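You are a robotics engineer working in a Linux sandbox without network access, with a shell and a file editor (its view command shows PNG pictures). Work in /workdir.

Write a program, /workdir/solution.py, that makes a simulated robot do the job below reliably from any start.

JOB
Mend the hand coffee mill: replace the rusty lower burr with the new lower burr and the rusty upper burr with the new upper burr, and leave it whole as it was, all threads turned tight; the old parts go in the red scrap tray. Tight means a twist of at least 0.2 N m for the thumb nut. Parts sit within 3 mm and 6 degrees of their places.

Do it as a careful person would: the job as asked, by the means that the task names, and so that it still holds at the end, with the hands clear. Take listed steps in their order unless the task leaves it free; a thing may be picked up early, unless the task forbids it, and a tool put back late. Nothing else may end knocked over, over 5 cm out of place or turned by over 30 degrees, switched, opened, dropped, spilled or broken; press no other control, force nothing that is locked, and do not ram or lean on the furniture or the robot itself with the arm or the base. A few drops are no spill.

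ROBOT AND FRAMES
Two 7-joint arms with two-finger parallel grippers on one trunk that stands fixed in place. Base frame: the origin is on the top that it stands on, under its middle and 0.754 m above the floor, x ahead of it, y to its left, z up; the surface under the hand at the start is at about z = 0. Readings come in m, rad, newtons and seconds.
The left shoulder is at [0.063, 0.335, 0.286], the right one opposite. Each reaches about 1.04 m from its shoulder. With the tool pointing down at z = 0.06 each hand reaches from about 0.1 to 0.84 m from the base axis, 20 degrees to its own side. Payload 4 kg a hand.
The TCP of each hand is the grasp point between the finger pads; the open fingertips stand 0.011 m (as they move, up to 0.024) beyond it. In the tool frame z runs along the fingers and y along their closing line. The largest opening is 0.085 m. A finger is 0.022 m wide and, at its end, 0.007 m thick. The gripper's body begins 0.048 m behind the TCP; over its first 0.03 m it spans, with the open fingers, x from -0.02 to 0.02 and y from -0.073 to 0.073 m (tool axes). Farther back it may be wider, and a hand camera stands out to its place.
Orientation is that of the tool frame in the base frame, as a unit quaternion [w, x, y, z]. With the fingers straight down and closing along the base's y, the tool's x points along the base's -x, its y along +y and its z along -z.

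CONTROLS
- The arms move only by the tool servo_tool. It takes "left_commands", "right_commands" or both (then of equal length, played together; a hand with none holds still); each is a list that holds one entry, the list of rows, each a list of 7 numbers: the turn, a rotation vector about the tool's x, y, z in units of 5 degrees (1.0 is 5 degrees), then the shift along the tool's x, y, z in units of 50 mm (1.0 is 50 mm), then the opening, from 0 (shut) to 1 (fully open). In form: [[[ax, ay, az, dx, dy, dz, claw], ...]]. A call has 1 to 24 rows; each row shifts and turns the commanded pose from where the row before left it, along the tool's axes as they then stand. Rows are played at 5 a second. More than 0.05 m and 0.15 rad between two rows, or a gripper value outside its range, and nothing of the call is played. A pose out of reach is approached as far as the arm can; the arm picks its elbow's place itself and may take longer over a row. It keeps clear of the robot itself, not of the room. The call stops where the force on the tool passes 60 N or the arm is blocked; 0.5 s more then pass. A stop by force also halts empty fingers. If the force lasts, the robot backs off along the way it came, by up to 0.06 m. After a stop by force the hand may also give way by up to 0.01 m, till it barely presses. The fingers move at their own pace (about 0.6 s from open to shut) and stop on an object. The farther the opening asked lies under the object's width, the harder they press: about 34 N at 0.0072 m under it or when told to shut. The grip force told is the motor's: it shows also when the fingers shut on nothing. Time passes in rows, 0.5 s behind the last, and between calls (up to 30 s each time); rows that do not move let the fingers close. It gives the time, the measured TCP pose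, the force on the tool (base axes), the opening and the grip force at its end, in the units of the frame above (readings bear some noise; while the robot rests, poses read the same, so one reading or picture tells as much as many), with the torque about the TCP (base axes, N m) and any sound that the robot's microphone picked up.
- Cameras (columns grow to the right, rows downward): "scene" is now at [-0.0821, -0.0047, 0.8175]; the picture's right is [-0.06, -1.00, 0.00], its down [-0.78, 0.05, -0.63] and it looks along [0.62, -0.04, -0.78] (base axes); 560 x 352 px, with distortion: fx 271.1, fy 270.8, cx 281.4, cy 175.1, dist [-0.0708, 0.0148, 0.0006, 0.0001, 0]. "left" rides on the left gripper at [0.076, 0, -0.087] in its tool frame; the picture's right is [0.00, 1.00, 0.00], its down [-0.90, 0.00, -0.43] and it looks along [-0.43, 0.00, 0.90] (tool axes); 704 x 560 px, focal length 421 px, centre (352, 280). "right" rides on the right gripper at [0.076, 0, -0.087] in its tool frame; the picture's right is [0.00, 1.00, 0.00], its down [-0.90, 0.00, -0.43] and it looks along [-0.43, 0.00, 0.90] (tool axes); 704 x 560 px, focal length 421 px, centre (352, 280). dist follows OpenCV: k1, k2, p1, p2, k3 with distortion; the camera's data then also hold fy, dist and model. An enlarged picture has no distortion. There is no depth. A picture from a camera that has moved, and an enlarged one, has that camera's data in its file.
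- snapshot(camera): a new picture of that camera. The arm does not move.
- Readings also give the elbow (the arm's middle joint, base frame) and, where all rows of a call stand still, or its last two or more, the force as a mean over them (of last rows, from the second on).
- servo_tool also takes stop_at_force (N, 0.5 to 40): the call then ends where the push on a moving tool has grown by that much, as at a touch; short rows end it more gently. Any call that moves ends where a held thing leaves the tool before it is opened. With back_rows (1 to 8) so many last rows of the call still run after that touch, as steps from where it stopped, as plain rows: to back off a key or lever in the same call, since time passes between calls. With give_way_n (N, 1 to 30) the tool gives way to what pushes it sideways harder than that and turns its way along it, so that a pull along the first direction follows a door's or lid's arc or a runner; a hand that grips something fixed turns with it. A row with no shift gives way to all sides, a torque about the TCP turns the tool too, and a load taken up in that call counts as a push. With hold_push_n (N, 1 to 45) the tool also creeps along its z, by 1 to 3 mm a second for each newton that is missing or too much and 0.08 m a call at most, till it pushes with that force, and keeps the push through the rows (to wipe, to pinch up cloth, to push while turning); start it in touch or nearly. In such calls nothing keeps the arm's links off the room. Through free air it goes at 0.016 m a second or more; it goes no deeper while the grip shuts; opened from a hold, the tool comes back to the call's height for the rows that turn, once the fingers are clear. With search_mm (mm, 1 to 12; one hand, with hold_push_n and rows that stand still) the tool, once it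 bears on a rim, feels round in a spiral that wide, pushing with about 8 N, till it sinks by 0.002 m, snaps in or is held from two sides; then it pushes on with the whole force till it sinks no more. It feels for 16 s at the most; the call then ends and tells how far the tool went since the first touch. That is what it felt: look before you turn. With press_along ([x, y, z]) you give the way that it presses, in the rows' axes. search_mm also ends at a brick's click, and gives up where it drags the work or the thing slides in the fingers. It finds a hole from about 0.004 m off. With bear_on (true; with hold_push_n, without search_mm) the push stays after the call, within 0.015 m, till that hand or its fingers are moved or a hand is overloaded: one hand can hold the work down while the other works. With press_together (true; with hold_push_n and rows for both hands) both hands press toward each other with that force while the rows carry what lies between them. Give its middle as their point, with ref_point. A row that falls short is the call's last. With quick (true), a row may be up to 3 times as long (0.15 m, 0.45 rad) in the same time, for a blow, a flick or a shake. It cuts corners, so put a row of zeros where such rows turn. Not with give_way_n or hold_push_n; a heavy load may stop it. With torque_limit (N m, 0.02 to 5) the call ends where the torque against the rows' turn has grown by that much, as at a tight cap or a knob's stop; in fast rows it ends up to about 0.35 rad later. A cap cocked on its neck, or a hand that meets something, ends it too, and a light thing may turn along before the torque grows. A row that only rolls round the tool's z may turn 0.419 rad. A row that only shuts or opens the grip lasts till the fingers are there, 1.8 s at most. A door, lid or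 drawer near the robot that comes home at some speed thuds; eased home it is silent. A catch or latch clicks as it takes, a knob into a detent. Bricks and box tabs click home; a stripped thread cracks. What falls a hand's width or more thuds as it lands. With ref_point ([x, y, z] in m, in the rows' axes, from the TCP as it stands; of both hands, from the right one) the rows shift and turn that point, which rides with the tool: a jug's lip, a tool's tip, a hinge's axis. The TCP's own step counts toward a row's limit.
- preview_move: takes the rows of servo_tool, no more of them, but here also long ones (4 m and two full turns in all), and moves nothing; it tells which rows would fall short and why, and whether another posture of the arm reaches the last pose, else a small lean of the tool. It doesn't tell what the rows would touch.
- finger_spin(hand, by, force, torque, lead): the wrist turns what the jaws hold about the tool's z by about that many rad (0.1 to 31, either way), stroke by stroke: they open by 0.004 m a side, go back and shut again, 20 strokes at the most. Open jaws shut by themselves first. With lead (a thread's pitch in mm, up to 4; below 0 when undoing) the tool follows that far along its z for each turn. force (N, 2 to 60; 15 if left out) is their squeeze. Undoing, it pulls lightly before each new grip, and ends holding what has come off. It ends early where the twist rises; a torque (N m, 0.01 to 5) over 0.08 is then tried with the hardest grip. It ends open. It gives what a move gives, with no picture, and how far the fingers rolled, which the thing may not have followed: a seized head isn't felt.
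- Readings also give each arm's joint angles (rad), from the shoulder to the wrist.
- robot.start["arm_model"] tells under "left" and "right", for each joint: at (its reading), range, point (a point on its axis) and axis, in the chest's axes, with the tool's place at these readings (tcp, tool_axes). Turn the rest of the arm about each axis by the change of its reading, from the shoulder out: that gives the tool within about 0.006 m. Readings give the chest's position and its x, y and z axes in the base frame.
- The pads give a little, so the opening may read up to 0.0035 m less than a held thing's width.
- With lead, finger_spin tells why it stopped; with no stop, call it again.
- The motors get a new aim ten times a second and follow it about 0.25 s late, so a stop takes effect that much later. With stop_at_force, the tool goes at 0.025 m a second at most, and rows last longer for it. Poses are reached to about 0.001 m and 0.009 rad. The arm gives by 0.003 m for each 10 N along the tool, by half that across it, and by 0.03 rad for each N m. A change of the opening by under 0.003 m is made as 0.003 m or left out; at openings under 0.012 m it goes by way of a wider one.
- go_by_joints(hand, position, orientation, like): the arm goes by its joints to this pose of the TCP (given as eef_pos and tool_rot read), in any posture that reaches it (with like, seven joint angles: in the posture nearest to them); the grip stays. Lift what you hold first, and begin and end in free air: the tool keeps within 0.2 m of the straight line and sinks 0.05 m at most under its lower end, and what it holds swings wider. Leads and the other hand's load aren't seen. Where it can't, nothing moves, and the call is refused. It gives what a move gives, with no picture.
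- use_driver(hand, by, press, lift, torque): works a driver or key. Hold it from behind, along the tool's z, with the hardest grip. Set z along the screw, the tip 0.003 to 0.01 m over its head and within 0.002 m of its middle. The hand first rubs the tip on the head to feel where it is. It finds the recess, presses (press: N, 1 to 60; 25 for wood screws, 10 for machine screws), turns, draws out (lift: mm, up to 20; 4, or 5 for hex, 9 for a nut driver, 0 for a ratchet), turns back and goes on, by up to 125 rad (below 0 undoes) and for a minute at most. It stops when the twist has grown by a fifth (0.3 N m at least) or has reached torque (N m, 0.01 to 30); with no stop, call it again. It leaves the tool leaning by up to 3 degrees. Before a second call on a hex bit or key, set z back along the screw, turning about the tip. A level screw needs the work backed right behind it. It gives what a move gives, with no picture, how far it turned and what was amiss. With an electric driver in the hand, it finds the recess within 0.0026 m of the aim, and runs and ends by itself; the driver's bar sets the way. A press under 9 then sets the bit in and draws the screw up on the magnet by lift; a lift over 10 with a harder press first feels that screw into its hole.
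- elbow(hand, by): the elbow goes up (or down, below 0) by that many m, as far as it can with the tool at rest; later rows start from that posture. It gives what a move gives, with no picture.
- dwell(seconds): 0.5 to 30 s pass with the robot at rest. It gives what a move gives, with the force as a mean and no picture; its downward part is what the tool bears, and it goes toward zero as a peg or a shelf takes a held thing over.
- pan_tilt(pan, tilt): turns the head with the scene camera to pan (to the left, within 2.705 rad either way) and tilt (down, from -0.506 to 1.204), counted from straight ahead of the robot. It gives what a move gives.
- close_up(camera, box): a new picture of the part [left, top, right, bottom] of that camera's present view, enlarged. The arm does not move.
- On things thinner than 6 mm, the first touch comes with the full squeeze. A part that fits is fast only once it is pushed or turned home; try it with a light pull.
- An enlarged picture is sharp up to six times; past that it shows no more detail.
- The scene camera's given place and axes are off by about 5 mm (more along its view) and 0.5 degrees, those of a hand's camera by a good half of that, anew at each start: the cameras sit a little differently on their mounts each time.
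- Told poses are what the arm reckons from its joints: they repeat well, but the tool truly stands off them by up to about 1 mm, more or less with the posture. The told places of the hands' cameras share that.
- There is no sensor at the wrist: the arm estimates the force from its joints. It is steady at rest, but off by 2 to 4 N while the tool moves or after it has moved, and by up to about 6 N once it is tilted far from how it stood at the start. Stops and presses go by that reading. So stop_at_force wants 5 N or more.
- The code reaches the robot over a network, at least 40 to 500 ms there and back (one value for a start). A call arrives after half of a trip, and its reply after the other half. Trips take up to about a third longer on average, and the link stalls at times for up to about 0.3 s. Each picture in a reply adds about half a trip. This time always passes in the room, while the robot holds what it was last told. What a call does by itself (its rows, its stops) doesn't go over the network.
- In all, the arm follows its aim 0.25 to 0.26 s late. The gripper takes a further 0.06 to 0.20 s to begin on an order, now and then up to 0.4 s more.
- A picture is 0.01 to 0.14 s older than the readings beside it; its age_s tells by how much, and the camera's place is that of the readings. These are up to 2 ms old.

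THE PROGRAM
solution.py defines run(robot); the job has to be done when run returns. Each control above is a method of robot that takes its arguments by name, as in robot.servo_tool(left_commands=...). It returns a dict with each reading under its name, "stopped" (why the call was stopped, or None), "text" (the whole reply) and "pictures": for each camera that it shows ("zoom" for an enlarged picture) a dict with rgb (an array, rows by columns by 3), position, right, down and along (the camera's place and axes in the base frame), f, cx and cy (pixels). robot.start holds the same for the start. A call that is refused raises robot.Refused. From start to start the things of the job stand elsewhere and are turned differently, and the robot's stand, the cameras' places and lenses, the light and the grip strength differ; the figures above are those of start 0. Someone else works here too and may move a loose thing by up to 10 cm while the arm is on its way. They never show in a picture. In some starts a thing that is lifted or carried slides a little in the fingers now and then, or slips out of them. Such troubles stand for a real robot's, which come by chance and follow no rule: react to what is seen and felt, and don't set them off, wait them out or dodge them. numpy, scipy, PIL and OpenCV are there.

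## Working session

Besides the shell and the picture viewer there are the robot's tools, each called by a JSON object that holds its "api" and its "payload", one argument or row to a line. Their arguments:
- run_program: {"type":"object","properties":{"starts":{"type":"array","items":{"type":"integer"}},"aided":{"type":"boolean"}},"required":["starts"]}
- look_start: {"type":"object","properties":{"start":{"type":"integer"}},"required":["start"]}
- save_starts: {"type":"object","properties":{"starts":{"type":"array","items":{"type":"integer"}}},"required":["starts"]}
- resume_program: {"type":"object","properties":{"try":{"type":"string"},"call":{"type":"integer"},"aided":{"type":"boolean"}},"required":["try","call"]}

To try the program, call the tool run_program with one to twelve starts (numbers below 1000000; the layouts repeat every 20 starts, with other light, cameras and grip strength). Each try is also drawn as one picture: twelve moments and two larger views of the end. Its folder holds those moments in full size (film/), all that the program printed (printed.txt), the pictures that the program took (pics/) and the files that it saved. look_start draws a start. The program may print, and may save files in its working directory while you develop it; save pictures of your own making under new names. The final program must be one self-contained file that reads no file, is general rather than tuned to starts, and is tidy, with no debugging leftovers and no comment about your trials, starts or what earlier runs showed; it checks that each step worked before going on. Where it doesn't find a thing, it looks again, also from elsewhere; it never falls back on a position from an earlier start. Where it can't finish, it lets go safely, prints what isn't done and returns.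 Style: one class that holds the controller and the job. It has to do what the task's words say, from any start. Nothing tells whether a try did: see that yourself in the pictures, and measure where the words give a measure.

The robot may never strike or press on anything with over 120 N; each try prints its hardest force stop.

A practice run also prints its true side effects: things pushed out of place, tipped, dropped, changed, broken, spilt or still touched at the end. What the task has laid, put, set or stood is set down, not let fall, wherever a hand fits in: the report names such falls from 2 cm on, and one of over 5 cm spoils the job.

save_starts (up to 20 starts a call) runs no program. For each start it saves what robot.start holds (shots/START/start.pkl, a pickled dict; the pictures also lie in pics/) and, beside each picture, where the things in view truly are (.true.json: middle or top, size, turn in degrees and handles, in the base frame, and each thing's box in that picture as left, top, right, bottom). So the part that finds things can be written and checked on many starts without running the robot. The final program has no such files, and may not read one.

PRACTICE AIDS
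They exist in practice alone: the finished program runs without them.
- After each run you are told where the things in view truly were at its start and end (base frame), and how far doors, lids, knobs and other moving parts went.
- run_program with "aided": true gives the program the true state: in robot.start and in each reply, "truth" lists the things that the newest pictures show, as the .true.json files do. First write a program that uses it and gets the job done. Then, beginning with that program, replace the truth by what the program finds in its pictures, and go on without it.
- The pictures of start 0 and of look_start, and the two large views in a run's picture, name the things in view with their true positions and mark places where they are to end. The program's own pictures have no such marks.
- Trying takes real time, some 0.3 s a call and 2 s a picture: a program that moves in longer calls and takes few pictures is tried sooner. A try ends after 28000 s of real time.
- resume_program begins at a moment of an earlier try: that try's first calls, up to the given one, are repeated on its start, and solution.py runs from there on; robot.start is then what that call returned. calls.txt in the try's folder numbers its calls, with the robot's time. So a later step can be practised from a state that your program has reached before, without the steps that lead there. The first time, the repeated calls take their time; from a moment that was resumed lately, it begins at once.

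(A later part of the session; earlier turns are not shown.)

{"api": "run_program", "payload": {
  "starts": [0,1,2,8,9,10,11,12,14,58],
  "aided": true
}}

```text
start 0: the program ran to its end; ended at 1792 s after 674 calls; force stops 0; side effects: none; picture: runs/023_start0/film.png
truly, at the start (base frame, m): new lower burr middle [0.486, -0.175, 0.019], turned 176.0 degrees; new upper burr middle [0.545, -0.25, 0.023], turned 90.0 degrees; burr housing middle [0.505, 0.02, 0.139], turned 90.0 degrees; bean hopper middle [0.505, 0.02, 0.191], turned 90.0 degrees; mill crank middle [0.505, 0.064, 0.246], turned 90.0 degrees; thumb nut middle [0.505, 0.02, 0.247], turned 90.0 degrees; rusty upper burr middle [0.505, 0.02, 0.14], turned 90.0 degrees; mill scrap top [0.545, 0.275, 0.016], turned 90.0 degrees; coffee mill leaflet middle [0.175, 0.02, 0.133], turned 90.0 degrees; coffee mill base middle [0.508, 0.02, 0.131], turned 90.0 degrees
truly, at the end (base frame, m): new lower burr middle [0.486, -0.175, 0.019], turned 176.0 degrees; new upper burr middle [0.545, -0.25, 0.023], turned 90.0 degrees; burr housing middle [0.504, 0.02, 0.139], turned 90.0 degrees; bean hopper middle [0.505, 0.021, 0.191], turned 13.0 degrees; mill crank middle [0.504, 0.063, 0.246], turned 91.0 degrees; thumb nut middle [0.505, 0.02, 0.247], turned -38.0 degrees; mill scrap top [0.545, 0.275, 0.016], turned 90.0 degrees; red scrap tray middle [0.545, 0.275, 0.025], turned 90.0 degrees
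aw 24.0 tilt 90
LIES [191] thumb nut True 90 [457.9 -91.8  13.7] lean 2.0 yaw -64.9 [(0.7, 90, -65), (0.38, 180, 0), (0.45, 0, 0)] cpu 2 TRUE [0.459, -0.091, 0.026] [0.01, 0.042] yaw -155.0 tilt 90
LIES [220] thumb nut True 0 [ 563.7 -131.    13.5] lean 1.3 yaw 0.0 [(0.36, 180, 0), (0.45, 90, 154), (0.79, 0, 0)] cpu 2 TRUE [0.565, -0.131, 0.021] [0.012, 0.03] yaw 105.0 tilt 0
Mishap: the hopper slipped out of the fingers.
LIES [333] hopper True 54 [408.8 167.7  12.1] lean 2.5 yaw -0.8 [(0.27, 0, 0), (0.68, 54, -1), (0.26, 180, 0)] cpu 6 TRUE [0.401, 0.168, 0.043] [-0.012, 0.098] yaw 90.0 tilt 53
Mishap: the fingers met something above the hopper.
LIES [348] hopper True 54 [408.2 162.6  13. ] lean 5.8 yaw -6.6 [(0.52, 54, 0), (0.27, 180, 0), (0.28, 0, 0)] cpu 7 TRUE [0.401, 0.168, 0.043] [-0.012, 0.098] yaw 90.0 tilt 53
Mishap: the fingers did not close on the hopper.
LIES [365] hopper True 54 [401.7 144.9  12.9] lean 1.4 yaw -26.8 [(0.64, 54, -23), (0.26, 0, 0), (0.28, 180, 0)] cpu 5 TRUE [0.394, 0.15, 0.043] [-0.024, 0.11] yaw 100.0 tilt 53
LIES [387] hopper True 54 [413.2 168.1  11.2] lean 6.7 yaw -108.0 [(0.68, 54, -101), (0.26, 0, 0), (0.26, 180, 0)] cpu 5 TRUE [0.42, 0.176, 0.042] [-0.018, 0.103] yaw 52.0 tilt 54
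LIES [412] hopper True 0 [427.4 166.7  12.3] lean 0.5 yaw 0.0 [(0.33, 54, 92), (0.79, 0, 0), (0.41, 180, 0)] cpu 5 TRUE [0.427, 0.168, 0.039] [0.012, 0.066] yaw 82.0 tilt 0
Mishap: the fingers did not close on the thumb nut.
NUT 1 467 None  TRUE [0.511, -0.099, 0.021] [0.012, 0.03] yaw 104.0 tilt 0
LIES [471] thumb nut True 0 [510.4 -97.7  13.3] lean 4.1 yaw 0.1 [(0.49, 90, -100), (0.45, 180, 0), (0.76, 0, 0)] cpu 2 TRUE [0.511, -0.099, 0.021] [0.012, 0.03] yaw 104.0 tilt 0
DROPPED thumb nut mill 18 209  TRUE [0.49, 0.008, 0.194] [0.183, 0.205] yaw -120.0 tilt 5
Mishap: rig drop.
NUT 2 491 -139  TRUE [0.49, 0.008, 0.194] [0.183, 0.205] yaw -120.0 tilt 5
NUT 0 516 -140  TRUE [0.49, 0.008, 0.194] [0.184, 0.204] yaw -120.0 tilt 5
NUT 1 538 None  TRUE [0.419, -0.071, 0.021] [0.012, 0.03] yaw 91.0 tilt 0
LIES [542] thumb nut True 0 [417.9 -72.   13.4] lean 3.8 yaw -0.1 [(0.44, 90, -83), (0.42, 180, 0), (0.7, 0, 0)] cpu 2 TRUE [0.419, -0.071, 0.021] [0.012, 0.03] yaw 91.0 tilt 0
TWIST 0.3 True ['fingers rolled: 0.0', 'stopped: the twist at the wrist rose to the torque asked for'] gap 0.15 [-37.0, 91.0]
TWIST 0.4 True ['fingers rolled: 0.017', 'stopped: the twist at the wrist rose to the torque asked for'] gap 0.15 [-38.0, 91.0]
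The mill is mended.

start 1: the program ran to its end; ended at 833 s after 321 calls; force stops 0; side effects: none; picture: runs/023_start1/film.png
truly, at the start (base frame, m): new lower burr middle [0.674, -0.278, 0.013], turned -77.0 degrees; new upper burr middle [0.595, -0.3, 0.023], turned 90.0 degrees; burr housing middle [0.555, -0.03, 0.139], turned 90.0 degrees; bean hopper middle [0.555, -0.03, 0.191], turned 90.0 degrees; mill crank middle [0.555, 0.014, 0.246], turned 90.0 degrees; thumb nut middle [0.555, -0.03, 0.247], turned 90.0 degrees; mill scrap top [0.595, 0.225, 0.016], turned 90.0 degrees; coffee mill leaflet middle [0.225, -0.03, 0.133], turned 90.0 degrees; coffee mill base middle [0.558, -0.03, 0.131], turned 90.0 degrees; oak work board middle [0.53, -0.03, 0.006], turned 90.0 degrees
truly, at the end (base frame, m): new lower burr middle [0.674, -0.278, 0.013], turned -77.0 degrees; new upper burr middle [0.595, -0.3, 0.023], turned 90.0 degrees; burr housing middle [0.556, -0.031, 0.139], turned 88.0 degrees; bean hopper middle [0.557, -0.031, 0.191], turned 89.0 degrees; mill crank middle [0.475, -0.265, 0.033], turned 90.0 degrees; thumb nut middle [0.471, -0.13, 0.026], turned 154.0 degrees; rusty upper burr middle [0.555, -0.03, 0.14], turned 90.0 degrees; mill scrap top [0.595, 0.225, 0.016], turned 90.0 degrees; red scrap tray middle [0.595, 0.225, 0.025], turned 90.0 degrees; icing tip middle [0.18, -0.33, 0.019], turned 99.0 degrees
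0 tilt 90
Mishap: the right hand did not get where it should.
NUT 7 231 None  TRUE [0.471, -0.13, 0.026] [0.008, 0.044] yaw 154.0 tilt 90
LIES [235] thumb nut True 90 [ 471.3 -129.5   11.3] lean 0.9 yaw 63.8 [(0.36, 0, 0), (0.67, 90, 64), (0.36, 180, 0)] cpu 2 TRUE [0.471, -0.13, 0.026] [0.008, 0.044] yaw 154.0 tilt 90
Mishap: the right hand did not get where it should.
NUT 8 244 None  TRUE [0.471, -0.13, 0.026] [0.008, 0.044] yaw 154.0 tilt 90
LIES [248] thumb nut True 90 [ 471.6 -129.8   11.6] lean 1.2 yaw 64.1 [(0.67, 90, 64), (0.32, 0, 0), (0.4, 180, 0)] cpu 2 TRUE [0.471, -0.13, 0.026] [0.008, 0.044] yaw 154.0 tilt 90
Mishap: the right hand did not get where it should.
NUT 9 257 None  TRUE [0.471, -0.13, 0.026] [0.008, 0.044] yaw 154.0 tilt 90
LIES [261] thumb nut True 90 [ 471.1 -129.3   11.1] lean 1.5 yaw 63.9 [(0.68, 90, 64), (0.41, 0, 0), (0.4, 180, 0)] cpu 2 TRUE [0.471, -0.13, 0.026] [0.008, 0.044] yaw 154.0 tilt 90
Mishap: the right hand did not get where it should.
NUT 10 270 None  TRUE [0.471, -0.13, 0.026] [0.008, 0.044] yaw 154.0 tilt 90
LIES [274] thumb nut True 90 [ 471.4 -129.3   10.8] lean 0.7 yaw 63.9 [(0.68, 90, 64), (0.36, 0, 0), (0.4, 180, 0)] cpu 2 TRUE [0.471, -0.13, 0.026] [0.008, 0.044] yaw 154.0 tilt 90
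Mishap: the right hand did not get where it should.
NUT 11 283 None  TRUE [0.471, -0.13, 0.026] [0.008, 0.044] yaw 154.0 tilt 90
LIES [287] thumb nut True 90 [ 471.4 -129.5   11.5] lean 1.2 yaw 64.2 [(0.68, 90, 64), (0.33, 0, 0), (0.4, 180, 0)] cpu 2 TRUE [0.471, -0.13, 0.026] [0.008, 0.044] yaw 154.0 tilt 90
Mishap: the right hand did not get where it should.
NUT 12 296 None  TRUE [0.471, -0.13, 0.026] [0.008, 0.044] yaw 154.0 tilt 90
LIES [300] thumb nut True 90 [ 471.3 -129.4   11.6] lean 0.8 yaw 64.2 [(0.35, 0, 0), (0.67, 90, 64), (0.35, 180, 0)] cpu 2 TRUE [0.471, -0.13, 0.026] [0.008, 0.044] yaw 154.0 tilt 90
Mishap: the right hand did not get where it should.
NUT 13 309 None  TRUE [0.471, -0.13, 0.026] [0.008, 0.044] yaw 154.0 tilt 90
LIES [313] thumb nut True 90 [ 471.5 -129.5   11.6] lean 1.3 yaw 64.1 [(0.67, 90, 64), (0.38, 0, 0), (0.38, 180, 0)] cpu 3 TRUE [0.471, -0.13, 0.026] [0.008, 0.044] yaw 154.0 tilt 90
Mishap: the right hand did not get where it should.
umb nut to the bench; bring the crank to the bench; bring the hopper to the bench; bring the housing to the bench; bring the housing to the mill; bring the hopper to the mill; bring the crank to the mill; bring the thumb nut to the mill; tighten the thumb nut.

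start 2: the program ran to its end; ended at 1123 s after 526 calls; force stops 0; side effects: none; picture: runs/023_start2/film.png
truly, at the start (base frame, m): new lower burr middle [0.711, -0.258, 0.007], turned 14.0 degrees; new upper burr middle [0.595, -0.3, 0.023], turned 90.0 degrees; burr housing middle [0.555, -0.03, 0.139], turned 90.0 degrees; bean hopper middle [0.555, -0.03, 0.191], turned 90.0 degrees; mill crank middle [0.555, 0.014, 0.246], turned 90.0 degrees; thumb nut middle [0.555, -0.03, 0.247], turned 90.0 degrees; mill scrap top [0.595, 0.225, 0.016], turned 90.0 degrees; coffee mill leaflet middle [0.225, -0.03, 0.133], turned 90.0 degrees; coffee mill base middle [0.558, -0.03, 0.131], turned 90.0 degrees; oak work board middle [0.53, -0.03, 0.006], turned 90.0 degrees; icing tip middle [0.18, -0.33, 0.019], turned 99.0 degrees; red scrap tray middle [0.595, 0.225, 0.025], turned 90.0 degrees
truly, at the end (base frame, m): new lower burr middle [0.711, -0.258, 0.007], turned 14.0 degrees; new upper burr middle [0.595, -0.3, 0.023], turned 90.0 degrees; burr housing middle [0.554, -0.031, 0.139], turned 89.0 degrees; bean hopper middle [0.555, -0.03, 0.191], turned 87.0 degrees; mill crank middle [0.554, 0.013, 0.246], turned 91.0 degrees; thumb nut middle [0.555, -0.03, 0.247], turned -62.0 degrees; mill scrap top [0.595, 0.225, 0.016], turned 90.0 degrees; red scrap tray middle [0.595, 0.225, 0.025], turned 90.0 degrees; icing tip middle [0.18, -0.33, 0.019], turned 99.0 degrees
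DROPPED thumb nut bench 20 264  TRUE [0.568, -0.044, 0.195] [0.183, 0.207] yaw -64.0 tilt 9
Mishap: rig drop.
NUT 1 97 -46  TRUE [0.568, -0.044, 0.195] [0.183, 0.207] yaw -64.0 tilt 9
NUT 0 122 -46  TRUE [0.568, -0.044, 0.195] [0.183, 0.207] yaw -65.0 tilt 9
NUT 1 145 None  TRUE [0.472, -0.146, 0.021] [0.012, 0.03] yaw -132.0 tilt 0
LIES [149] thumb nut True 0 [ 472.6 -146.8   12.2] lean 1.5 yaw -0.0 [(0.45, 90, -115), (0.43, 180, 0), (0.77, 0, 0)] cpu 2 TRUE [0.472, -0.146, 0.021] [0.012, 0.03] yaw -132.0 tilt 0
Mishap: the housing slipped out of the fingers.
LIES [218] housing True 0 [475.1 250.3  12.5] lean 0.2 yaw -0.0 [(0.51, 90, 0), (0.66, 0, 0), (0.5, 180, 0)] cpu 4 TRUE [0.475, 0.25, 0.047] [0.012, 0.082] yaw 89.0 tilt 0
DROPPED thumb nut mill 22 217  TRUE [0.543, -0.042, 0.193] [0.175, 0.211] yaw 61.0 tilt 130
Mishap: rig drop.
NUT 1 299 -132  TRUE [0.543, -0.042, 0.193] [0.175, 0.211] yaw 61.0 tilt 130
NUT 0 324 -136  TRUE [0.543, -0.041, 0.193] [0.175, 0.211] yaw 61.0 tilt 130
NUT 1 345 None  TRUE [0.48, -0.119, 0.021] [0.012, 0.03] yaw -102.0 tilt 180
LIES [349] thumb nut True 180 [ 480.4 -119.1   11.8] lean 0.5 yaw -0.0 [(0.47, 90, -103), (0.79, 0, 0), (0.8, 180, 0)] cpu 2 TRUE [0.48, -0.119, 0.021] [0.012, 0.03] yaw -102.0 tilt 180
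LIES [379] thumb nut True 90 [ 532.  -221.5   11. ] lean 0.6 yaw 115.7 [(0.73, 90, 116), (0.36, 180, 0), (0.4, 0, 0)] cpu 2 TRUE [0.531, -0.222, 0.026] [0.007, 0.046] yaw -154.0 tilt 90
LIES [403] thumb nut True 0 [ 536.5 -239.6   11.5] lean 1.6 yaw -0.0 [(0.46, 90, -13), (0.43, 180, 0), (0.74, 0, 0)] cpu 2 TRUE [0.535, -0.24, 0.021] [0.012, 0.03] yaw -101.0 tilt 0
TWIST 0.3 True ['fingers rolled: 0.0', 'stopped: the twist at the wrist rose to the torque asked for'] gap 0.17 [-62.0, 91.0]
TWIST 0.4 True ['fingers rolled: 0.017', 'stopped: the twist at the wrist rose to the torque asked for'] gap 0.17 [-62.0, 91.0]
The mill is mended.

start 8: the program ran to its end; ended at 840 s after 318 calls; force stops 1, the hardest at 60 N; side effects: none; picture: runs/023_start8/film.png
truly, at the start (base frame, m): new lower burr middle [0.511, -0.216, 0.019], turned 111.0 degrees; new upper burr middle [0.595, -0.25, 0.023], turned 90.0 degrees; burr housing middle [0.555, 0.02, 0.139], turned 90.0 degrees; bean hopper middle [0.555, 0.02, 0.191], turned 90.0 degrees; mill crank middle [0.555, 0.064, 0.246], turned 90.0 degrees; thumb nut middle [0.555, 0.02, 0.247], turned 90.0 degrees; mill scrap top [0.595, 0.275, 0.016], turned 90.0 degrees; coffee mill leaflet middle [0.225, 0.02, 0.133], turned 90.0 degrees; coffee mill base middle [0.558, 0.02, 0.131], turned 90.0 degrees; red scrap tray middle [0.595, 0.275, 0.025], turned 90.0 degrees; oak work board middle [0.53, 0.02, 0.006], turned 90.0 degrees
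truly, at the end (base frame, m): new lower burr middle [0.511, -0.216, 0.019], turned 111.0 degrees; new upper burr middle [0.595, -0.25, 0.023], turned 90.0 degrees; burr housing middle [0.553, 0.02, 0.139], turned 90.0 degrees; bean hopper middle [0.552, 0.02, 0.191], turned 90.0 degrees; mill crank middle [0.435, -0.217, 0.033], turned 91.0 degrees; thumb nut middle [0.476, -0.085, 0.026], turned 154.0 degrees; rusty upper burr middle [0.555, 0.02, 0.14], turned 90.0 degrees; mill scrap top [0.595, 0.275, 0.016], turned 90.0 degrees; red scrap tray middle [0.595, 0.275, 0.025], turned 90.0 degrees; icing tip middle [0.18, -0.28, 0.019], turned 99.0 degrees
 154.0 tilt 90
Mishap: the right hand did not get where it should.
NUT 7 228 None  TRUE [0.476, -0.085, 0.026] [0.008, 0.044] yaw 154.0 tilt 90
LIES [232] thumb nut True 90 [475.6 -85.7  12.5] lean 1.1 yaw 64.0 [(0.74, 90, 64), (0.45, 0, 0), (0.41, 180, 0)] cpu 2 TRUE [0.476, -0.085, 0.026] [0.008, 0.044] yaw 154.0 tilt 90
Mishap: the right hand did not get where it should.
NUT 8 241 None  TRUE [0.476, -0.085, 0.026] [0.008, 0.044] yaw 154.0 tilt 90
LIES [245] thumb nut True 90 [476.1 -86.2  12.3] lean 0.9 yaw 63.9 [(0.71, 90, 64), (0.43, 180, 0), (0.39, 0, 0)] cpu 2 TRUE [0.476, -0.085, 0.026] [0.008, 0.044] yaw 154.0 tilt 90
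Mishap: the right hand did not get where it should.
NUT 9 254 None  TRUE [0.476, -0.085, 0.026] [0.008, 0.044] yaw 154.0 tilt 90
LIES [258] thumb nut True 90 [475.8 -85.6  11.8] lean 1.1 yaw 63.8 [(0.39, 0, 0), (0.73, 90, 64), (0.4, 180, 0)] cpu 2 TRUE [0.476, -0.085, 0.026] [0.008, 0.044] yaw 154.0 tilt 90
Mishap: the right hand did not get where it should.
NUT 10 267 None  TRUE [0.476, -0.085, 0.026] [0.008, 0.044] yaw 154.0 tilt 90
LIES [271] thumb nut True 90 [475.9 -86.   12.2] lean 0.7 yaw 63.8 [(0.72, 90, 64), (0.37, 0, 0), (0.44, 180, 0)] cpu 2 TRUE [0.476, -0.085, 0.026] [0.008, 0.044] yaw 154.0 tilt 90
Mishap: the right hand did not get where it should.
NUT 11 280 None  TRUE [0.476, -0.085, 0.026] [0.008, 0.044] yaw 154.0 tilt 90
LIES [284] thumb nut True 90 [476.1 -86.   12.7] lean 0.6 yaw 63.9 [(0.73, 90, 64), (0.39, 180, 0), (0.41, 0, 0)] cpu 2 TRUE [0.476, -0.085, 0.026] [0.008, 0.044] yaw 154.0 tilt 90
Mishap: the right hand did not get where it should.
NUT 12 293 None  TRUE [0.476, -0.085, 0.026] [0.008, 0.044] yaw 154.0 tilt 90
LIES [297] thumb nut True 90 [475.7 -85.9  12.7] lean 1.4 yaw 63.9 [(0.74, 90, 64), (0.37, 0, 0), (0.4, 180, 0)] cpu 2 TRUE [0.476, -0.085, 0.026] [0.008, 0.044] yaw 154.0 tilt 90
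Mishap: the right hand did not get where it should.
NUT 13 306 None  TRUE [0.476, -0.085, 0.026] [0.008, 0.044] yaw 154.0 tilt 90
LIES [310] thumb nut True 90 [475.8 -85.9  12.5] lean 0.9 yaw 63.9 [(0.72, 90, 64), (0.38, 180, 0), (0.41, 0, 0)] cpu 2 TRUE [0.476, -0.085, 0.026] [0.008, 0.044] yaw 154.0 tilt 90
Mishap: the right hand did not get where it should.
umb nut to the bench; bring the crank to the bench; bring the hopper to the bench; bring the housing to the bench; bring the housing to the mill; bring the hopper to the mill; bring the crank to the mill; bring the thumb nut to the mill; tighten the thumb nut.

start 9: the program ran to its end; ended at 749 s after 348 calls; force stops 0; side effects: none; picture: runs/023_start9/film.png
truly, at the start (base frame, m): new lower burr middle [0.618, -0.226, 0.019], turned -94.0 degrees; new upper burr middle [0.595, -0.3, 0.023], turned 90.0 degrees; burr housing middle [0.555, -0.03, 0.139], turned 90.0 degrees; bean hopper middle [0.555, -0.03, 0.191], turned 90.0 degrees; mill crank middle [0.555, 0.014, 0.246], turned 90.0 degrees; thumb nut middle [0.555, -0.03, 0.247], turned 90.0 degrees; mill scrap top [0.595, 0.225, 0.016], turned 90.0 degrees; coffee mill leaflet middle [0.225, -0.03, 0.133], turned 90.0 degrees; coffee mill base middle [0.558, -0.03, 0.131], turned 90.0 degrees; oak work board middle [0.53, -0.03, 0.006], turned 90.0 degrees
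truly, at the end (base frame, m): new lower burr middle [0.618, -0.226, 0.019], turned -93.0 degrees; new upper burr middle [0.595, -0.3, 0.023], turned 90.0 degrees; burr housing middle [0.555, -0.03, 0.139], turned 90.0 degrees; bean hopper middle [0.556, -0.029, 0.191], turned 93.0 degrees; mill crank middle [0.472, -0.267, 0.033], turned 91.0 degrees; thumb nut middle [0.5, -0.12, 0.026], turned 29.0 degrees; rusty upper burr middle [0.555, -0.03, 0.14], turned 90.0 degrees; mill scrap top [0.595, 0.225, 0.016], turned 90.0 degrees; red scrap tray middle [0.595, 0.225, 0.025], turned 90.0 degrees; icing tip middle [0.18, -0.33, 0.019], turned 99.0 degrees
0.5, -0.12, 0.026] [0.01, 0.042] yaw 30.0 tilt 90
Mishap: the right hand did not get where it should.
NUT 7 244 None  TRUE [0.5, -0.12, 0.026] [0.01, 0.042] yaw 30.0 tilt 90
LIES [248] thumb nut True 90 [ 500.1 -117.6   11.3] lean 0.8 yaw 119.9 [(0.64, 90, 120), (0.37, 180, 0), (0.43, 0, 0)] cpu 2 TRUE [0.5, -0.12, 0.026] [0.01, 0.042] yaw 30.0 tilt 90
Mishap: the right hand did not get where it should.
NUT 8 259 None  TRUE [0.5, -0.12, 0.026] [0.01, 0.042] yaw 29.0 tilt 90
LIES [263] thumb nut True 90 [ 500.2 -117.3   11. ] lean 0.2 yaw 119.9 [(0.63, 90, 120), (0.38, 180, 0), (0.42, 0, 0)] cpu 2 TRUE [0.5, -0.12, 0.026] [0.01, 0.042] yaw 29.0 tilt 90
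Mishap: the right hand did not get where it should.
NUT 9 274 None  TRUE [0.5, -0.12, 0.026] [0.01, 0.042] yaw 29.0 tilt 90
LIES [278] thumb nut True 90 [ 500.6 -116.9   10.1] lean 0.4 yaw 119.9 [(0.62, 90, 120), (0.37, 180, 0), (0.4, 0, 0)] cpu 2 TRUE [0.5, -0.12, 0.026] [0.01, 0.042] yaw 29.0 tilt 90
Mishap: the right hand did not get where it should.
NUT 10 289 None  TRUE [0.5, -0.12, 0.026] [0.01, 0.042] yaw 29.0 tilt 90
LIES [293] thumb nut True 90 [ 500.1 -117.5   11.5] lean 0.5 yaw 119.9 [(0.63, 90, 120), (0.38, 180, 0), (0.43, 0, 0)] cpu 2 TRUE [0.5, -0.12, 0.026] [0.01, 0.042] yaw 29.0 tilt 90
Mishap: the right hand did not get where it should.
NUT 11 304 None  TRUE [0.5, -0.12, 0.026] [0.01, 0.042] yaw 29.0 tilt 90
LIES [308] thumb nut True 90 [ 500.1 -117.4   10.8] lean 0.2 yaw 119.7 [(0.63, 90, 120), (0.41, 0, 0), (0.37, 180, 0)] cpu 2 TRUE [0.5, -0.12, 0.026] [0.01, 0.042] yaw 29.0 tilt 90
Mishap: the right hand did not get where it should.
NUT 12 319 None  TRUE [0.5, -0.12, 0.026] [0.01, 0.042] yaw 29.0 tilt 90
LIES [323] thumb nut True 90 [ 499.8 -117.6   11.2] lean 0.9 yaw 119.7 [(0.64, 90, 120), (0.37, 180, 0), (0.4, 0, 0)] cpu 2 TRUE [0.5, -0.12, 0.026] [0.01, 0.042] yaw 29.0 tilt 90
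Mishap: the right hand did not get where it should.
NUT 13 334 None  TRUE [0.5, -0.12, 0.026] [0.01, 0.042] yaw 29.0 tilt 90
LIES [338] thumb nut True 90 [ 500.  -117.5   11.6] lean 0.5 yaw 119.8 [(0.63, 90, 120), (0.38, 180, 0), (0.42, 0, 0)] cpu 2 TRUE [0.5, -0.12, 0.026] [0.01, 0.042] yaw 29.0 tilt 90
Mishap: the right hand did not get where it should.
umb nut to the bench; bring the crank to the bench; bring the hopper to the bench; bring the housing to the bench; bring the housing to the mill; bring the hopper to the mill; bring the crank to the mill; bring the thumb nut to the mill; tighten the thumb nut.

start 10: the program ran to its end; ended at 1388 s after 599 calls; force stops 0; side effects: none; picture: runs/023_start10/film.png
truly, at the start (base frame, m): new lower burr middle [0.557, -0.223, 0.019], turned -89.0 degrees; new upper burr middle [0.595, -0.3, 0.023], turned 90.0 degrees; burr housing middle [0.555, -0.03, 0.139], turned 90.0 degrees; bean hopper middle [0.555, -0.03, 0.191], turned 90.0 degrees; mill crank middle [0.555, 0.014, 0.246], turned 90.0 degrees; thumb nut middle [0.555, -0.03, 0.247], turned 90.0 degrees; rusty upper burr middle [0.555, -0.03, 0.14], turned 90.0 degrees; mill scrap top [0.595, 0.225, 0.016], turned 90.0 degrees; coffee mill leaflet middle [0.225, -0.03, 0.133], turned 90.0 degrees
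truly, at the end (base frame, m): new lower burr middle [0.557, -0.223, 0.019], turned -89.0 degrees; new upper burr middle [0.595, -0.3, 0.023], turned 90.0 degrees; burr housing middle [0.555, -0.031, 0.139], turned 90.0 degrees; bean hopper middle [0.556, -0.032, 0.191], turned 93.0 degrees; mill crank middle [0.454, -0.267, 0.033], turned 91.0 degrees; thumb nut middle [0.458, -0.14, 0.026], turned -155.0 degrees; rusty lower burr middle [0.555, -0.03, 0.123], turned 90.0 degrees; rusty upper burr middle [0.555, -0.03, 0.14], turned 90.0 degrees; mill scrap top [0.595, 0.225, 0.016], turned 90.0 degrees; red scrap tray middle [0.595, 0.225, 0.025], turned 90.0 degrees; icing tip middle [0.18, -0.33, 0.019], turned 99.0 degrees
ap: the fingers met something above the thumb nut.
NUT 7 491 None  TRUE [0.458, -0.14, 0.026] [0.006, 0.046] yaw -155.0 tilt 90
LIES [495] thumb nut True 90 [ 458.  -141.2   13. ] lean 1.3 yaw 114.9 [(0.72, 90, 115), (0.37, 0, 0), (0.37, 180, 0)] cpu 2 TRUE [0.458, -0.14, 0.026] [0.006, 0.046] yaw -155.0 tilt 90
Mishap: the fingers met something above the thumb nut.
NUT 8 506 None  TRUE [0.458, -0.14, 0.026] [0.006, 0.046] yaw -155.0 tilt 90
LIES [510] thumb nut True 90 [ 457.5 -141.4   13.2] lean 0.6 yaw 115.1 [(0.73, 90, 115), (0.37, 180, 0), (0.36, 0, 0)] cpu 2 TRUE [0.458, -0.14, 0.026] [0.006, 0.046] yaw -155.0 tilt 90
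Mishap: the fingers met something above the thumb nut.
NUT 9 522 None  TRUE [0.458, -0.14, 0.026] [0.006, 0.046] yaw -155.0 tilt 90
LIES [526] thumb nut True 90 [ 457.7 -141.2   12.4] lean 0.7 yaw 115.1 [(0.75, 90, 115), (0.36, 0, 0), (0.39, 180, 0)] cpu 2 TRUE [0.458, -0.14, 0.026] [0.006, 0.046] yaw -155.0 tilt 90
Mishap: the fingers met something above the thumb nut.
NUT 10 537 None  TRUE [0.458, -0.14, 0.026] [0.006, 0.046] yaw -155.0 tilt 90
LIES [541] thumb nut True 90 [ 457.6 -141.3   12.9] lean 0.7 yaw 115.0 [(0.74, 90, 115), (0.34, 180, 0), (0.39, 0, 0)] cpu 2 TRUE [0.458, -0.14, 0.026] [0.006, 0.046] yaw -155.0 tilt 90
Mishap: the fingers met something above the thumb nut.
NUT 11 553 None  TRUE [0.458, -0.14, 0.026] [0.006, 0.046] yaw -155.0 tilt 90
LIES [557] thumb nut True 90 [ 457.8 -141.    12.2] lean 0.8 yaw 115.0 [(0.7, 90, 115), (0.37, 0, 0), (0.4, 180, 0)] cpu 2 TRUE [0.458, -0.14, 0.026] [0.006, 0.046] yaw -155.0 tilt 90
Mishap: the fingers met something above the thumb nut.
NUT 12 569 None  TRUE [0.458, -0.14, 0.026] [0.006, 0.046] yaw -155.0 tilt 90
LIES [573] thumb nut True 90 [ 457.8 -141.2   13.1] lean 0.7 yaw 115.0 [(0.73, 90, 115), (0.38, 180, 0), (0.39, 0, 0)] cpu 2 TRUE [0.458, -0.14, 0.026] [0.006, 0.046] yaw -155.0 tilt 90
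Mishap: the fingers met something above the thumb nut.
NUT 13 585 None  TRUE [0.458, -0.14, 0.026] [0.006, 0.046] yaw -155.0 tilt 90
LIES [589] thumb nut True 90 [ 457.9 -141.    12.5] lean 0.9 yaw 115.0 [(0.72, 90, 115), (0.36, 180, 0), (0.38, 0, 0)] cpu 2 TRUE [0.458, -0.14, 0.026] [0.006, 0.046] yaw -155.0 tilt 90
Mishap: the fingers met something above the thumb nut.
Not done: bring the thumb nut to the bench; bring the hopper to the bench; bring the housing to the mill; bring the hopper to the mill; bring the crank to the mill; bring the thumb nut to the mill; tighten the thumb nut.

start 11: the program ran to its end; ended at 1189 s after 490 calls; force stops 0; side effects: none; picture: runs/023_start11/film.png
truly, at the start (base frame, m): new lower burr middle [0.66, -0.156, 0.015], turned -21.0 degrees; new upper burr middle [0.595, -0.3, 0.023], turned 90.0 degrees; burr housing middle [0.555, -0.03, 0.139], turned 90.0 degrees; bean hopper middle [0.555, -0.03, 0.191], turned 90.0 degrees; mill crank middle [0.555, 0.014, 0.246], turned 90.0 degrees; thumb nut middle [0.555, -0.03, 0.247], turned 90.0 degrees; mill scrap top [0.595, 0.225, 0.016], turned 90.0 degrees; coffee mill leaflet middle [0.225, -0.03, 0.133], turned 90.0 degrees; coffee mill base middle [0.558, -0.03, 0.131], turned 90.0 degrees
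truly, at the end (base frame, m): new lower burr middle [0.66, -0.156, 0.015], turned -21.0 degrees; new upper burr middle [0.595, -0.3, 0.023], turned 90.0 degrees; burr housing middle [0.556, -0.031, 0.139], turned 90.0 degrees; bean hopper middle [0.557, -0.03, 0.191], turned 88.0 degrees; mill crank middle [0.555, 0.013, 0.246], turned 90.0 degrees; thumb nut middle [0.555, -0.03, 0.247], turned 79.0 degrees; mill scrap top [0.595, 0.225, 0.016], turned 90.0 degrees; red scrap tray middle [0.595, 0.225, 0.025], turned 90.0 degrees; icing tip middle [0.18, -0.33, 0.019], turned 99.0 degrees
Mishap: the thumb nut slipped out of the fingers.
NUT 1 90 None  TRUE [0.555, -0.03, 0.252] [0.243, 0.261] yaw 151.0 tilt 0
DROPPED thumb nut mill 26 284  TRUE [0.56, -0.043, 0.189] [0.171, 0.208] yaw 13.0 tilt 90
Mishap: rig drop.
NUT 1 265 -73  TRUE [0.56, -0.043, 0.189] [0.171, 0.208] yaw 13.0 tilt 90
NUT 0 290 -74  TRUE [0.56, -0.043, 0.189] [0.171, 0.208] yaw 14.0 tilt 90
NUT 1 313 None  TRUE [0.479, -0.132, 0.026] [0.008, 0.044] yaw 158.0 tilt 90
LIES [317] thumb nut True 90 [ 480.  -132.2    9.9] lean 2.5 yaw -111.9 [(0.72, 90, -112), (0.37, 180, 0), (0.48, 0, 0)] cpu 2 TRUE [0.479, -0.132, 0.026] [0.008, 0.044] yaw 158.0 tilt 90
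LIES [347] thumb nut True 0 [ 535.8 -240.3   11.2] lean 3.3 yaw -0.0 [(0.46, 90, -98), (0.38, 180, 0), (0.74, 0, 0)] cpu 2 TRUE [0.536, -0.241, 0.021] [0.012, 0.03] yaw 45.0 tilt 0
TWIST 0.3 True ['fingers rolled: 0.017', 'stopped: the twist at the wrist rose to the torque asked for'] gap 0.13 [79.0, 90.0]
TWIST 0.4 True ['fingers rolled: 0.017', 'stopped: the twist at the wrist rose to the torque asked for'] gap 0.13 [79.0, 90.0]
The mill is mended.

start 12: the program ran to its end; ended at 1314 s after 574 calls; force stops 0; side effects: none; picture: runs/023_start12/film.png
truly, at the start (base frame, m): new lower burr middle [0.622, -0.18, 0.013], turned 97.0 degrees; new upper burr middle [0.545, -0.25, 0.023], turned 90.0 degrees; burr housing middle [0.505, 0.02, 0.139], turned 90.0 degrees; bean hopper middle [0.505, 0.02, 0.191], turned 90.0 degrees; mill crank middle [0.505, 0.064, 0.246], turned 90.0 degrees; thumb nut middle [0.505, 0.02, 0.247], turned 90.0 degrees; rusty upper burr middle [0.505, 0.02, 0.14], turned 90.0 degrees; mill scrap top [0.545, 0.275, 0.016], turned 90.0 degrees; coffee mill leaflet middle [0.175, 0.02, 0.133], turned 90.0 degrees; coffee mill base middle [0.508, 0.02, 0.131], turned 90.0 degrees; red scrap tray middle [0.545, 0.275, 0.025], turned 90.0 degrees; oak work board middle [0.48, 0.02, 0.006], turned 90.0 degrees
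truly, at the end (base frame, m): new lower burr middle [0.622, -0.18, 0.013], turned 97.0 degrees; new upper burr middle [0.545, -0.25, 0.023], turned 90.0 degrees; burr housing middle [0.505, 0.02, 0.139], turned 91.0 degrees; bean hopper middle [0.506, 0.02, 0.191], turned 94.0 degrees; mill crank middle [0.425, -0.216, 0.033], turned 91.0 degrees; thumb nut middle [0.426, -0.082, 0.026], turned -19.0 degrees; rusty lower burr middle [0.505, 0.02, 0.123], turned 90.0 degrees; rusty upper burr middle [0.505, 0.02, 0.14], turned 90.0 degrees; mill scrap top [0.545, 0.275, 0.016], turned 90.0 degrees; red scrap tray middle [0.545, 0.275, 0.025], turned 90.0 degrees
 0)] cpu 2 TRUE [0.426, -0.082, 0.026] [0.012, 0.04] yaw -19.0 tilt 90
Mishap: the right hand did not get where it should.
NUT 7 484 None  TRUE [0.426, -0.082, 0.026] [0.012, 0.04] yaw -19.0 tilt 90
LIES [488] thumb nut True 90 [424.7 -81.8  12.2] lean 0.8 yaw 70.2 [(0.72, 90, 70), (0.3, 0, 0), (0.39, 180, 0)] cpu 2 TRUE [0.426, -0.082, 0.026] [0.012, 0.04] yaw -19.0 tilt 90
Mishap: the right hand did not get where it should.
NUT 8 497 None  TRUE [0.426, -0.082, 0.026] [0.012, 0.04] yaw -19.0 tilt 90
LIES [501] thumb nut True 90 [424.1 -81.7  12.8] lean 1.0 yaw 70.5 [(0.36, 0, 0), (0.69, 90, 70), (0.38, 180, 0)] cpu 2 TRUE [0.426, -0.082, 0.026] [0.012, 0.04] yaw -19.0 tilt 90
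Mishap: the right hand did not get where it should.
NUT 9 510 None  TRUE [0.426, -0.082, 0.026] [0.012, 0.04] yaw -19.0 tilt 90
LIES [514] thumb nut True 90 [424.6 -81.8  12.9] lean 1.0 yaw 70.3 [(0.72, 90, 70), (0.34, 0, 0), (0.35, 180, 0)] cpu 2 TRUE [0.426, -0.082, 0.026] [0.012, 0.04] yaw -19.0 tilt 90
Mishap: the right hand did not get where it should.
NUT 10 523 None  TRUE [0.426, -0.082, 0.026] [0.012, 0.04] yaw -19.0 tilt 90
LIES [527] thumb nut True 90 [424.4 -81.6  12.5] lean 0.9 yaw 70.4 [(0.7, 90, 70), (0.34, 0, 0), (0.38, 180, 0)] cpu 2 TRUE [0.426, -0.082, 0.026] [0.012, 0.04] yaw -19.0 tilt 90
Mishap: the right hand did not get where it should.
NUT 11 536 None  TRUE [0.426, -0.082, 0.026] [0.012, 0.04] yaw -19.0 tilt 90
LIES [540] thumb nut True 90 [424.9 -81.7  12.8] lean 1.0 yaw 70.2 [(0.71, 90, 70), (0.34, 0, 0), (0.4, 180, 0)] cpu 2 TRUE [0.426, -0.082, 0.026] [0.012, 0.04] yaw -19.0 tilt 90
Mishap: the right hand did not get where it should.
NUT 12 549 None  TRUE [0.426, -0.082, 0.026] [0.012, 0.04] yaw -19.0 tilt 90
LIES [553] thumb nut True 90 [424.3 -81.8  12.7] lean 0.9 yaw 70.3 [(0.72, 90, 70), (0.36, 0, 0), (0.37, 180, 0)] cpu 2 TRUE [0.426, -0.082, 0.026] [0.012, 0.04] yaw -19.0 tilt 90
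Mishap: the right hand did not get where it should.
NUT 13 562 None  TRUE [0.426, -0.082, 0.026] [0.012, 0.04] yaw -19.0 tilt 90
LIES [566] thumb nut True 90 [424.6 -81.8  12.2] lean 1.0 yaw 70.2 [(0.7, 90, 70), (0.38, 0, 0), (0.39, 180, 0)] cpu 2 TRUE [0.426, -0.082, 0.026] [0.012, 0.04] yaw -19.0 tilt 90
Mishap: the right hand did not get where it should.
Not done: bring the thumb nut to the bench; bring the hopper to the bench; bring the housing to the mill; bring the hopper to the mill; bring the crank to the mill; bring the thumb nut to the mill; tighten the thumb nut.

start 14: the program ran to its end; ended at 1350 s after 620 calls; force stops 0; side effects: none; picture: runs/023_start14/film.png
truly, at the start (base frame, m): new lower burr middle [0.566, -0.326, 0.017], turned 93.0 degrees; new upper burr middle [0.545, -0.25, 0.023], turned 90.0 degrees; burr housing middle [0.505, 0.02, 0.139], turned 90.0 degrees; bean hopper middle [0.505, 0.02, 0.191], turned 90.0 degrees; mill crank middle [0.505, 0.064, 0.246], turned 90.0 degrees; thumb nut middle [0.505, 0.02, 0.247], turned 90.0 degrees; rusty upper burr middle [0.505, 0.02, 0.14], turned 90.0 degrees; mill scrap top [0.545, 0.275, 0.016], turned 90.0 degrees; coffee mill base middle [0.508, 0.02, 0.131], turned 90.0 degrees; red scrap tray middle [0.545, 0.275, 0.025], turned 90.0 degrees; coffee mill leaflet middle [0.175, 0.02, 0.133], turned 90.0 degrees; oak work board middle [0.48, 0.02, 0.006], turned 90.0 degrees
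truly, at the end (base frame, m): new lower burr middle [0.566, -0.326, 0.016], turned 93.0 degrees; new upper burr middle [0.545, -0.25, 0.023], turned 90.0 degrees; burr housing middle [0.506, 0.019, 0.139], turned 90.0 degrees; bean hopper middle [0.506, 0.019, 0.191], turned 90.0 degrees; mill crank middle [0.504, 0.063, 0.246], turned 90.0 degrees; thumb nut middle [0.505, 0.02, 0.247], turned 164.0 degrees; mill scrap top [0.545, 0.275, 0.016], turned 90.0 degrees; red scrap tray middle [0.545, 0.275, 0.025], turned 90.0 degrees
DROPPED thumb nut bench 31 284  TRUE [0.505, -0.001, 0.198] [0.181, 0.216] yaw -6.0 tilt 130
Mishap: rig drop.
NUT 1 93 -89  TRUE [0.505, -0.001, 0.198] [0.181, 0.216] yaw -6.0 tilt 130
NUT 0 118 -89  TRUE [0.506, -0.001, 0.198] [0.181, 0.215] yaw -6.0 tilt 131
NUT 1 138 None  TRUE [0.429, -0.116, 0.021] [0.012, 0.03] yaw 21.0 tilt 180
LIES [142] thumb nut True 180 [ 429.3 -116.9   11.7] lean 0.8 yaw 0.0 [(0.48, 90, -114), (0.81, 0, 0), (0.87, 180, 0)] cpu 2 TRUE [0.429, -0.116, 0.021] [0.012, 0.03] yaw 21.0 tilt 180
Mishap: the fingers did not close on the thumb nut.
NUT 1 157 None  TRUE [0.475, -0.143, 0.021] [0.012, 0.03] yaw 16.0 tilt 180
LIES [161] thumb nut True 180 [ 475.4 -144.3   11.3] lean 0.7 yaw -0.0 [(0.49, 90, 154), (0.82, 0, 0), (0.86, 180, 0)] cpu 2 TRUE [0.475, -0.143, 0.021] [0.012, 0.03] yaw 16.0 tilt 180
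LIES [186] thumb nut True 90 [ 482.3 -173.2   11.5] lean 1.2 yaw 114.9 [(0.75, 90, 115), (0.34, 180, 0), (0.45, 0, 0)] cpu 2 TRUE [0.482, -0.172, 0.026] [0.007, 0.045] yaw -155.0 tilt 90
LIES [212] thumb nut True 0 [ 485.8 -150.4   12.5] lean 2.9 yaw 0.0 [(0.49, 90, -76), (0.46, 180, 0), (0.79, 0, 0)] cpu 2 TRUE [0.485, -0.15, 0.021] [0.012, 0.03] yaw -53.0 tilt 0
DROPPED thumb nut mill 31 193  TRUE [0.49, 0.007, 0.198] [0.176, 0.219] yaw -75.0 tilt 124
Mishap: rig drop.
NUT 1 365 -137  TRUE [0.49, 0.007, 0.198] [0.176, 0.219] yaw -75.0 tilt 124
NUT 0 390 -138  TRUE [0.49, 0.007, 0.198] [0.176, 0.219] yaw -75.0 tilt 124
NUT 1 412 None  TRUE [0.414, -0.083, 0.021] [0.012, 0.03] yaw 121.0 tilt 180
LIES [416] thumb nut True 180 [414.4 -84.1  10.6] lean 1.0 yaw -0.0 [(0.47, 90, -105), (0.7, 180, 0), (0.77, 0, 0)] cpu 3 TRUE [0.414, -0.083, 0.021] [0.012, 0.03] yaw 121.0 tilt 180
LIES [445] thumb nut True 90 [ 484.5 -171.9   12.4] lean 0.7 yaw 115.0 [(0.73, 90, 115), (0.35, 180, 0), (0.41, 0, 0)] cpu 3 TRUE [0.485, -0.17, 0.026] [0.007, 0.045] yaw 25.0 tilt 90
LIES [471] thumb nut True 0 [ 486.5 -150.5   11.9] lean 3.5 yaw -0.0 [(0.51, 90, -106), (0.45, 180, 0), (0.79, 0, 0)] cpu 2 TRUE [0.486, -0.15, 0.021] [0.012, 0.03] yaw 127.0 tilt 0
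TWIST 0.3 False ['fingers rolled: 1.501'] gap 1.5 [115.0, 91.0]
TWIST 0.3 False ['fingers rolled: 1.501'] gap 1.22 [-51.0, 91.0]
TWIST 0.3 True ['fingers rolled: 0.0', 'stopped: the twist at the wrist rose to the torque asked for'] gap 0.71 [165.0, 90.0]
TWIST 0.4 True ['fingers rolled: 0.017', 'stopped: the twist at the wrist rose to the torque asked for'] gap 0.71 [164.0, 90.0]
The mill is mended.

start 58: the program ran to its end; ended at 1157 s after 522 calls; force stops 0; side effects: none; picture: runs/023_start58/film.png
truly, at the start (base frame, m): new lower burr middle [0.512, -0.332, 0.015], turned 160.0 degrees; new upper burr middle [0.545, -0.25, 0.023], turned 90.0 degrees; burr housing middle [0.505, 0.02, 0.139], turned 90.0 degrees; bean hopper middle [0.505, 0.02, 0.191], turned 90.0 degrees; mill crank middle [0.505, 0.064, 0.246], turned 90.0 degrees; thumb nut middle [0.505, 0.02, 0.247], turned 90.0 degrees; rusty upper burr middle [0.505, 0.02, 0.14], turned 90.0 degrees; mill scrap top [0.545, 0.275, 0.016], turned 90.0 degrees; coffee mill leaflet middle [0.175, 0.02, 0.133], turned 90.0 degrees
truly, at the end (base frame, m): new lower burr middle [0.512, -0.332, 0.015], turned 160.0 degrees; new upper burr middle [0.545, -0.25, 0.023], turned 90.0 degrees; burr housing middle [0.506, 0.021, 0.139], turned 83.0 degrees; bean hopper middle [0.506, 0.022, 0.191], turned 91.0 degrees; mill crank middle [0.424, -0.215, 0.033], turned 91.0 degrees; thumb nut middle [0.417, -0.066, 0.026], turned 167.0 degrees; rusty lower burr middle [0.505, 0.02, 0.123], turned 90.0 degrees; rusty upper burr middle [0.505, 0.02, 0.14], turned 90.0 degrees; mill scrap top [0.545, 0.275, 0.016], turned 90.0 degrees; red scrap tray middle [0.545,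 0.275, 0.025], turned 90.0 degrees
0.417, -0.066, 0.026] [0.008, 0.044] yaw 167.0 tilt 90
Mishap: the right hand did not get where it should.
NUT 7 425 None  TRUE [0.417, -0.066, 0.026] [0.008, 0.044] yaw 167.0 tilt 90
LIES [429] thumb nut True 90 [416.9 -64.7  11. ] lean 0.9 yaw 76.7 [(0.71, 90, 77), (0.36, 180, 0), (0.35, 0, 0)] cpu 3 TRUE [0.417, -0.066, 0.026] [0.008, 0.044] yaw 167.0 tilt 90
Mishap: the right hand did not get where it should.
NUT 8 439 None  TRUE [0.417, -0.066, 0.026] [0.008, 0.044] yaw 167.0 tilt 90
LIES [443] thumb nut True 90 [416.1 -64.6  10.9] lean 1.3 yaw 77.2 [(0.7, 90, 77), (0.37, 180, 0), (0.39, 0, 0)] cpu 2 TRUE [0.417, -0.066, 0.026] [0.008, 0.044] yaw 167.0 tilt 90
Mishap: the right hand did not get where it should.
NUT 9 453 None  TRUE [0.417, -0.066, 0.026] [0.008, 0.044] yaw 167.0 tilt 90
LIES [457] thumb nut True 90 [416.6 -64.7  11.2] lean 0.7 yaw 77.1 [(0.69, 90, 77), (0.36, 180, 0), (0.34, 0, 0)] cpu 3 TRUE [0.417, -0.066, 0.026] [0.008, 0.044] yaw 167.0 tilt 90
Mishap: the right hand did not get where it should.
NUT 10 467 None  TRUE [0.417, -0.066, 0.026] [0.008, 0.044] yaw 167.0 tilt 90
LIES [471] thumb nut True 90 [416.2 -64.5  10.5] lean 1.0 yaw 77.2 [(0.71, 90, 77), (0.37, 180, 0), (0.36, 0, 0)] cpu 2 TRUE [0.417, -0.066, 0.026] [0.008, 0.044] yaw 167.0 tilt 90
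Mishap: the right hand did not get where it should.
NUT 11 481 None  TRUE [0.417, -0.066, 0.026] [0.008, 0.044] yaw 167.0 tilt 90
LIES [485] thumb nut True 90 [416.3 -64.4  11.2] lean 1.0 yaw 77.2 [(0.72, 90, 77), (0.38, 180, 0), (0.46, 0, 0)] cpu 2 TRUE [0.417, -0.066, 0.026] [0.008, 0.044] yaw 167.0 tilt 90
Mishap: the right hand did not get where it should.
NUT 12 495 None  TRUE [0.417, -0.066, 0.026] [0.008, 0.044] yaw 167.0 tilt 90
LIES [499] thumb nut True 90 [416.2 -64.6  11.1] lean 0.5 yaw 77.2 [(0.71, 90, 77), (0.37, 180, 0), (0.53, 0, 0)] cpu 2 TRUE [0.417, -0.066, 0.026] [0.008, 0.044] yaw 167.0 tilt 90
Mishap: the right hand did not get where it should.
NUT 13 509 None  TRUE [0.417, -0.066, 0.026] [0.008, 0.044] yaw 167.0 tilt 90
LIES [513] thumb nut True 90 [416.6 -64.4  10.5] lean 1.1 yaw 77.2 [(0.7, 90, 78), (0.34, 0, 0), (0.37, 180, 0)] cpu 2 TRUE [0.417, -0.066, 0.026] [0.008, 0.044] yaw 167.0 tilt 90
Mishap: the right hand did not get where it should.
Not done: bring the thumb nut to the bench; bring the hopper to the bench; bring the housing to the mill; bring the hopper to the mill; bring the crank to the mill; bring the thumb nut to the mill; tighten the thumb nut.
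```

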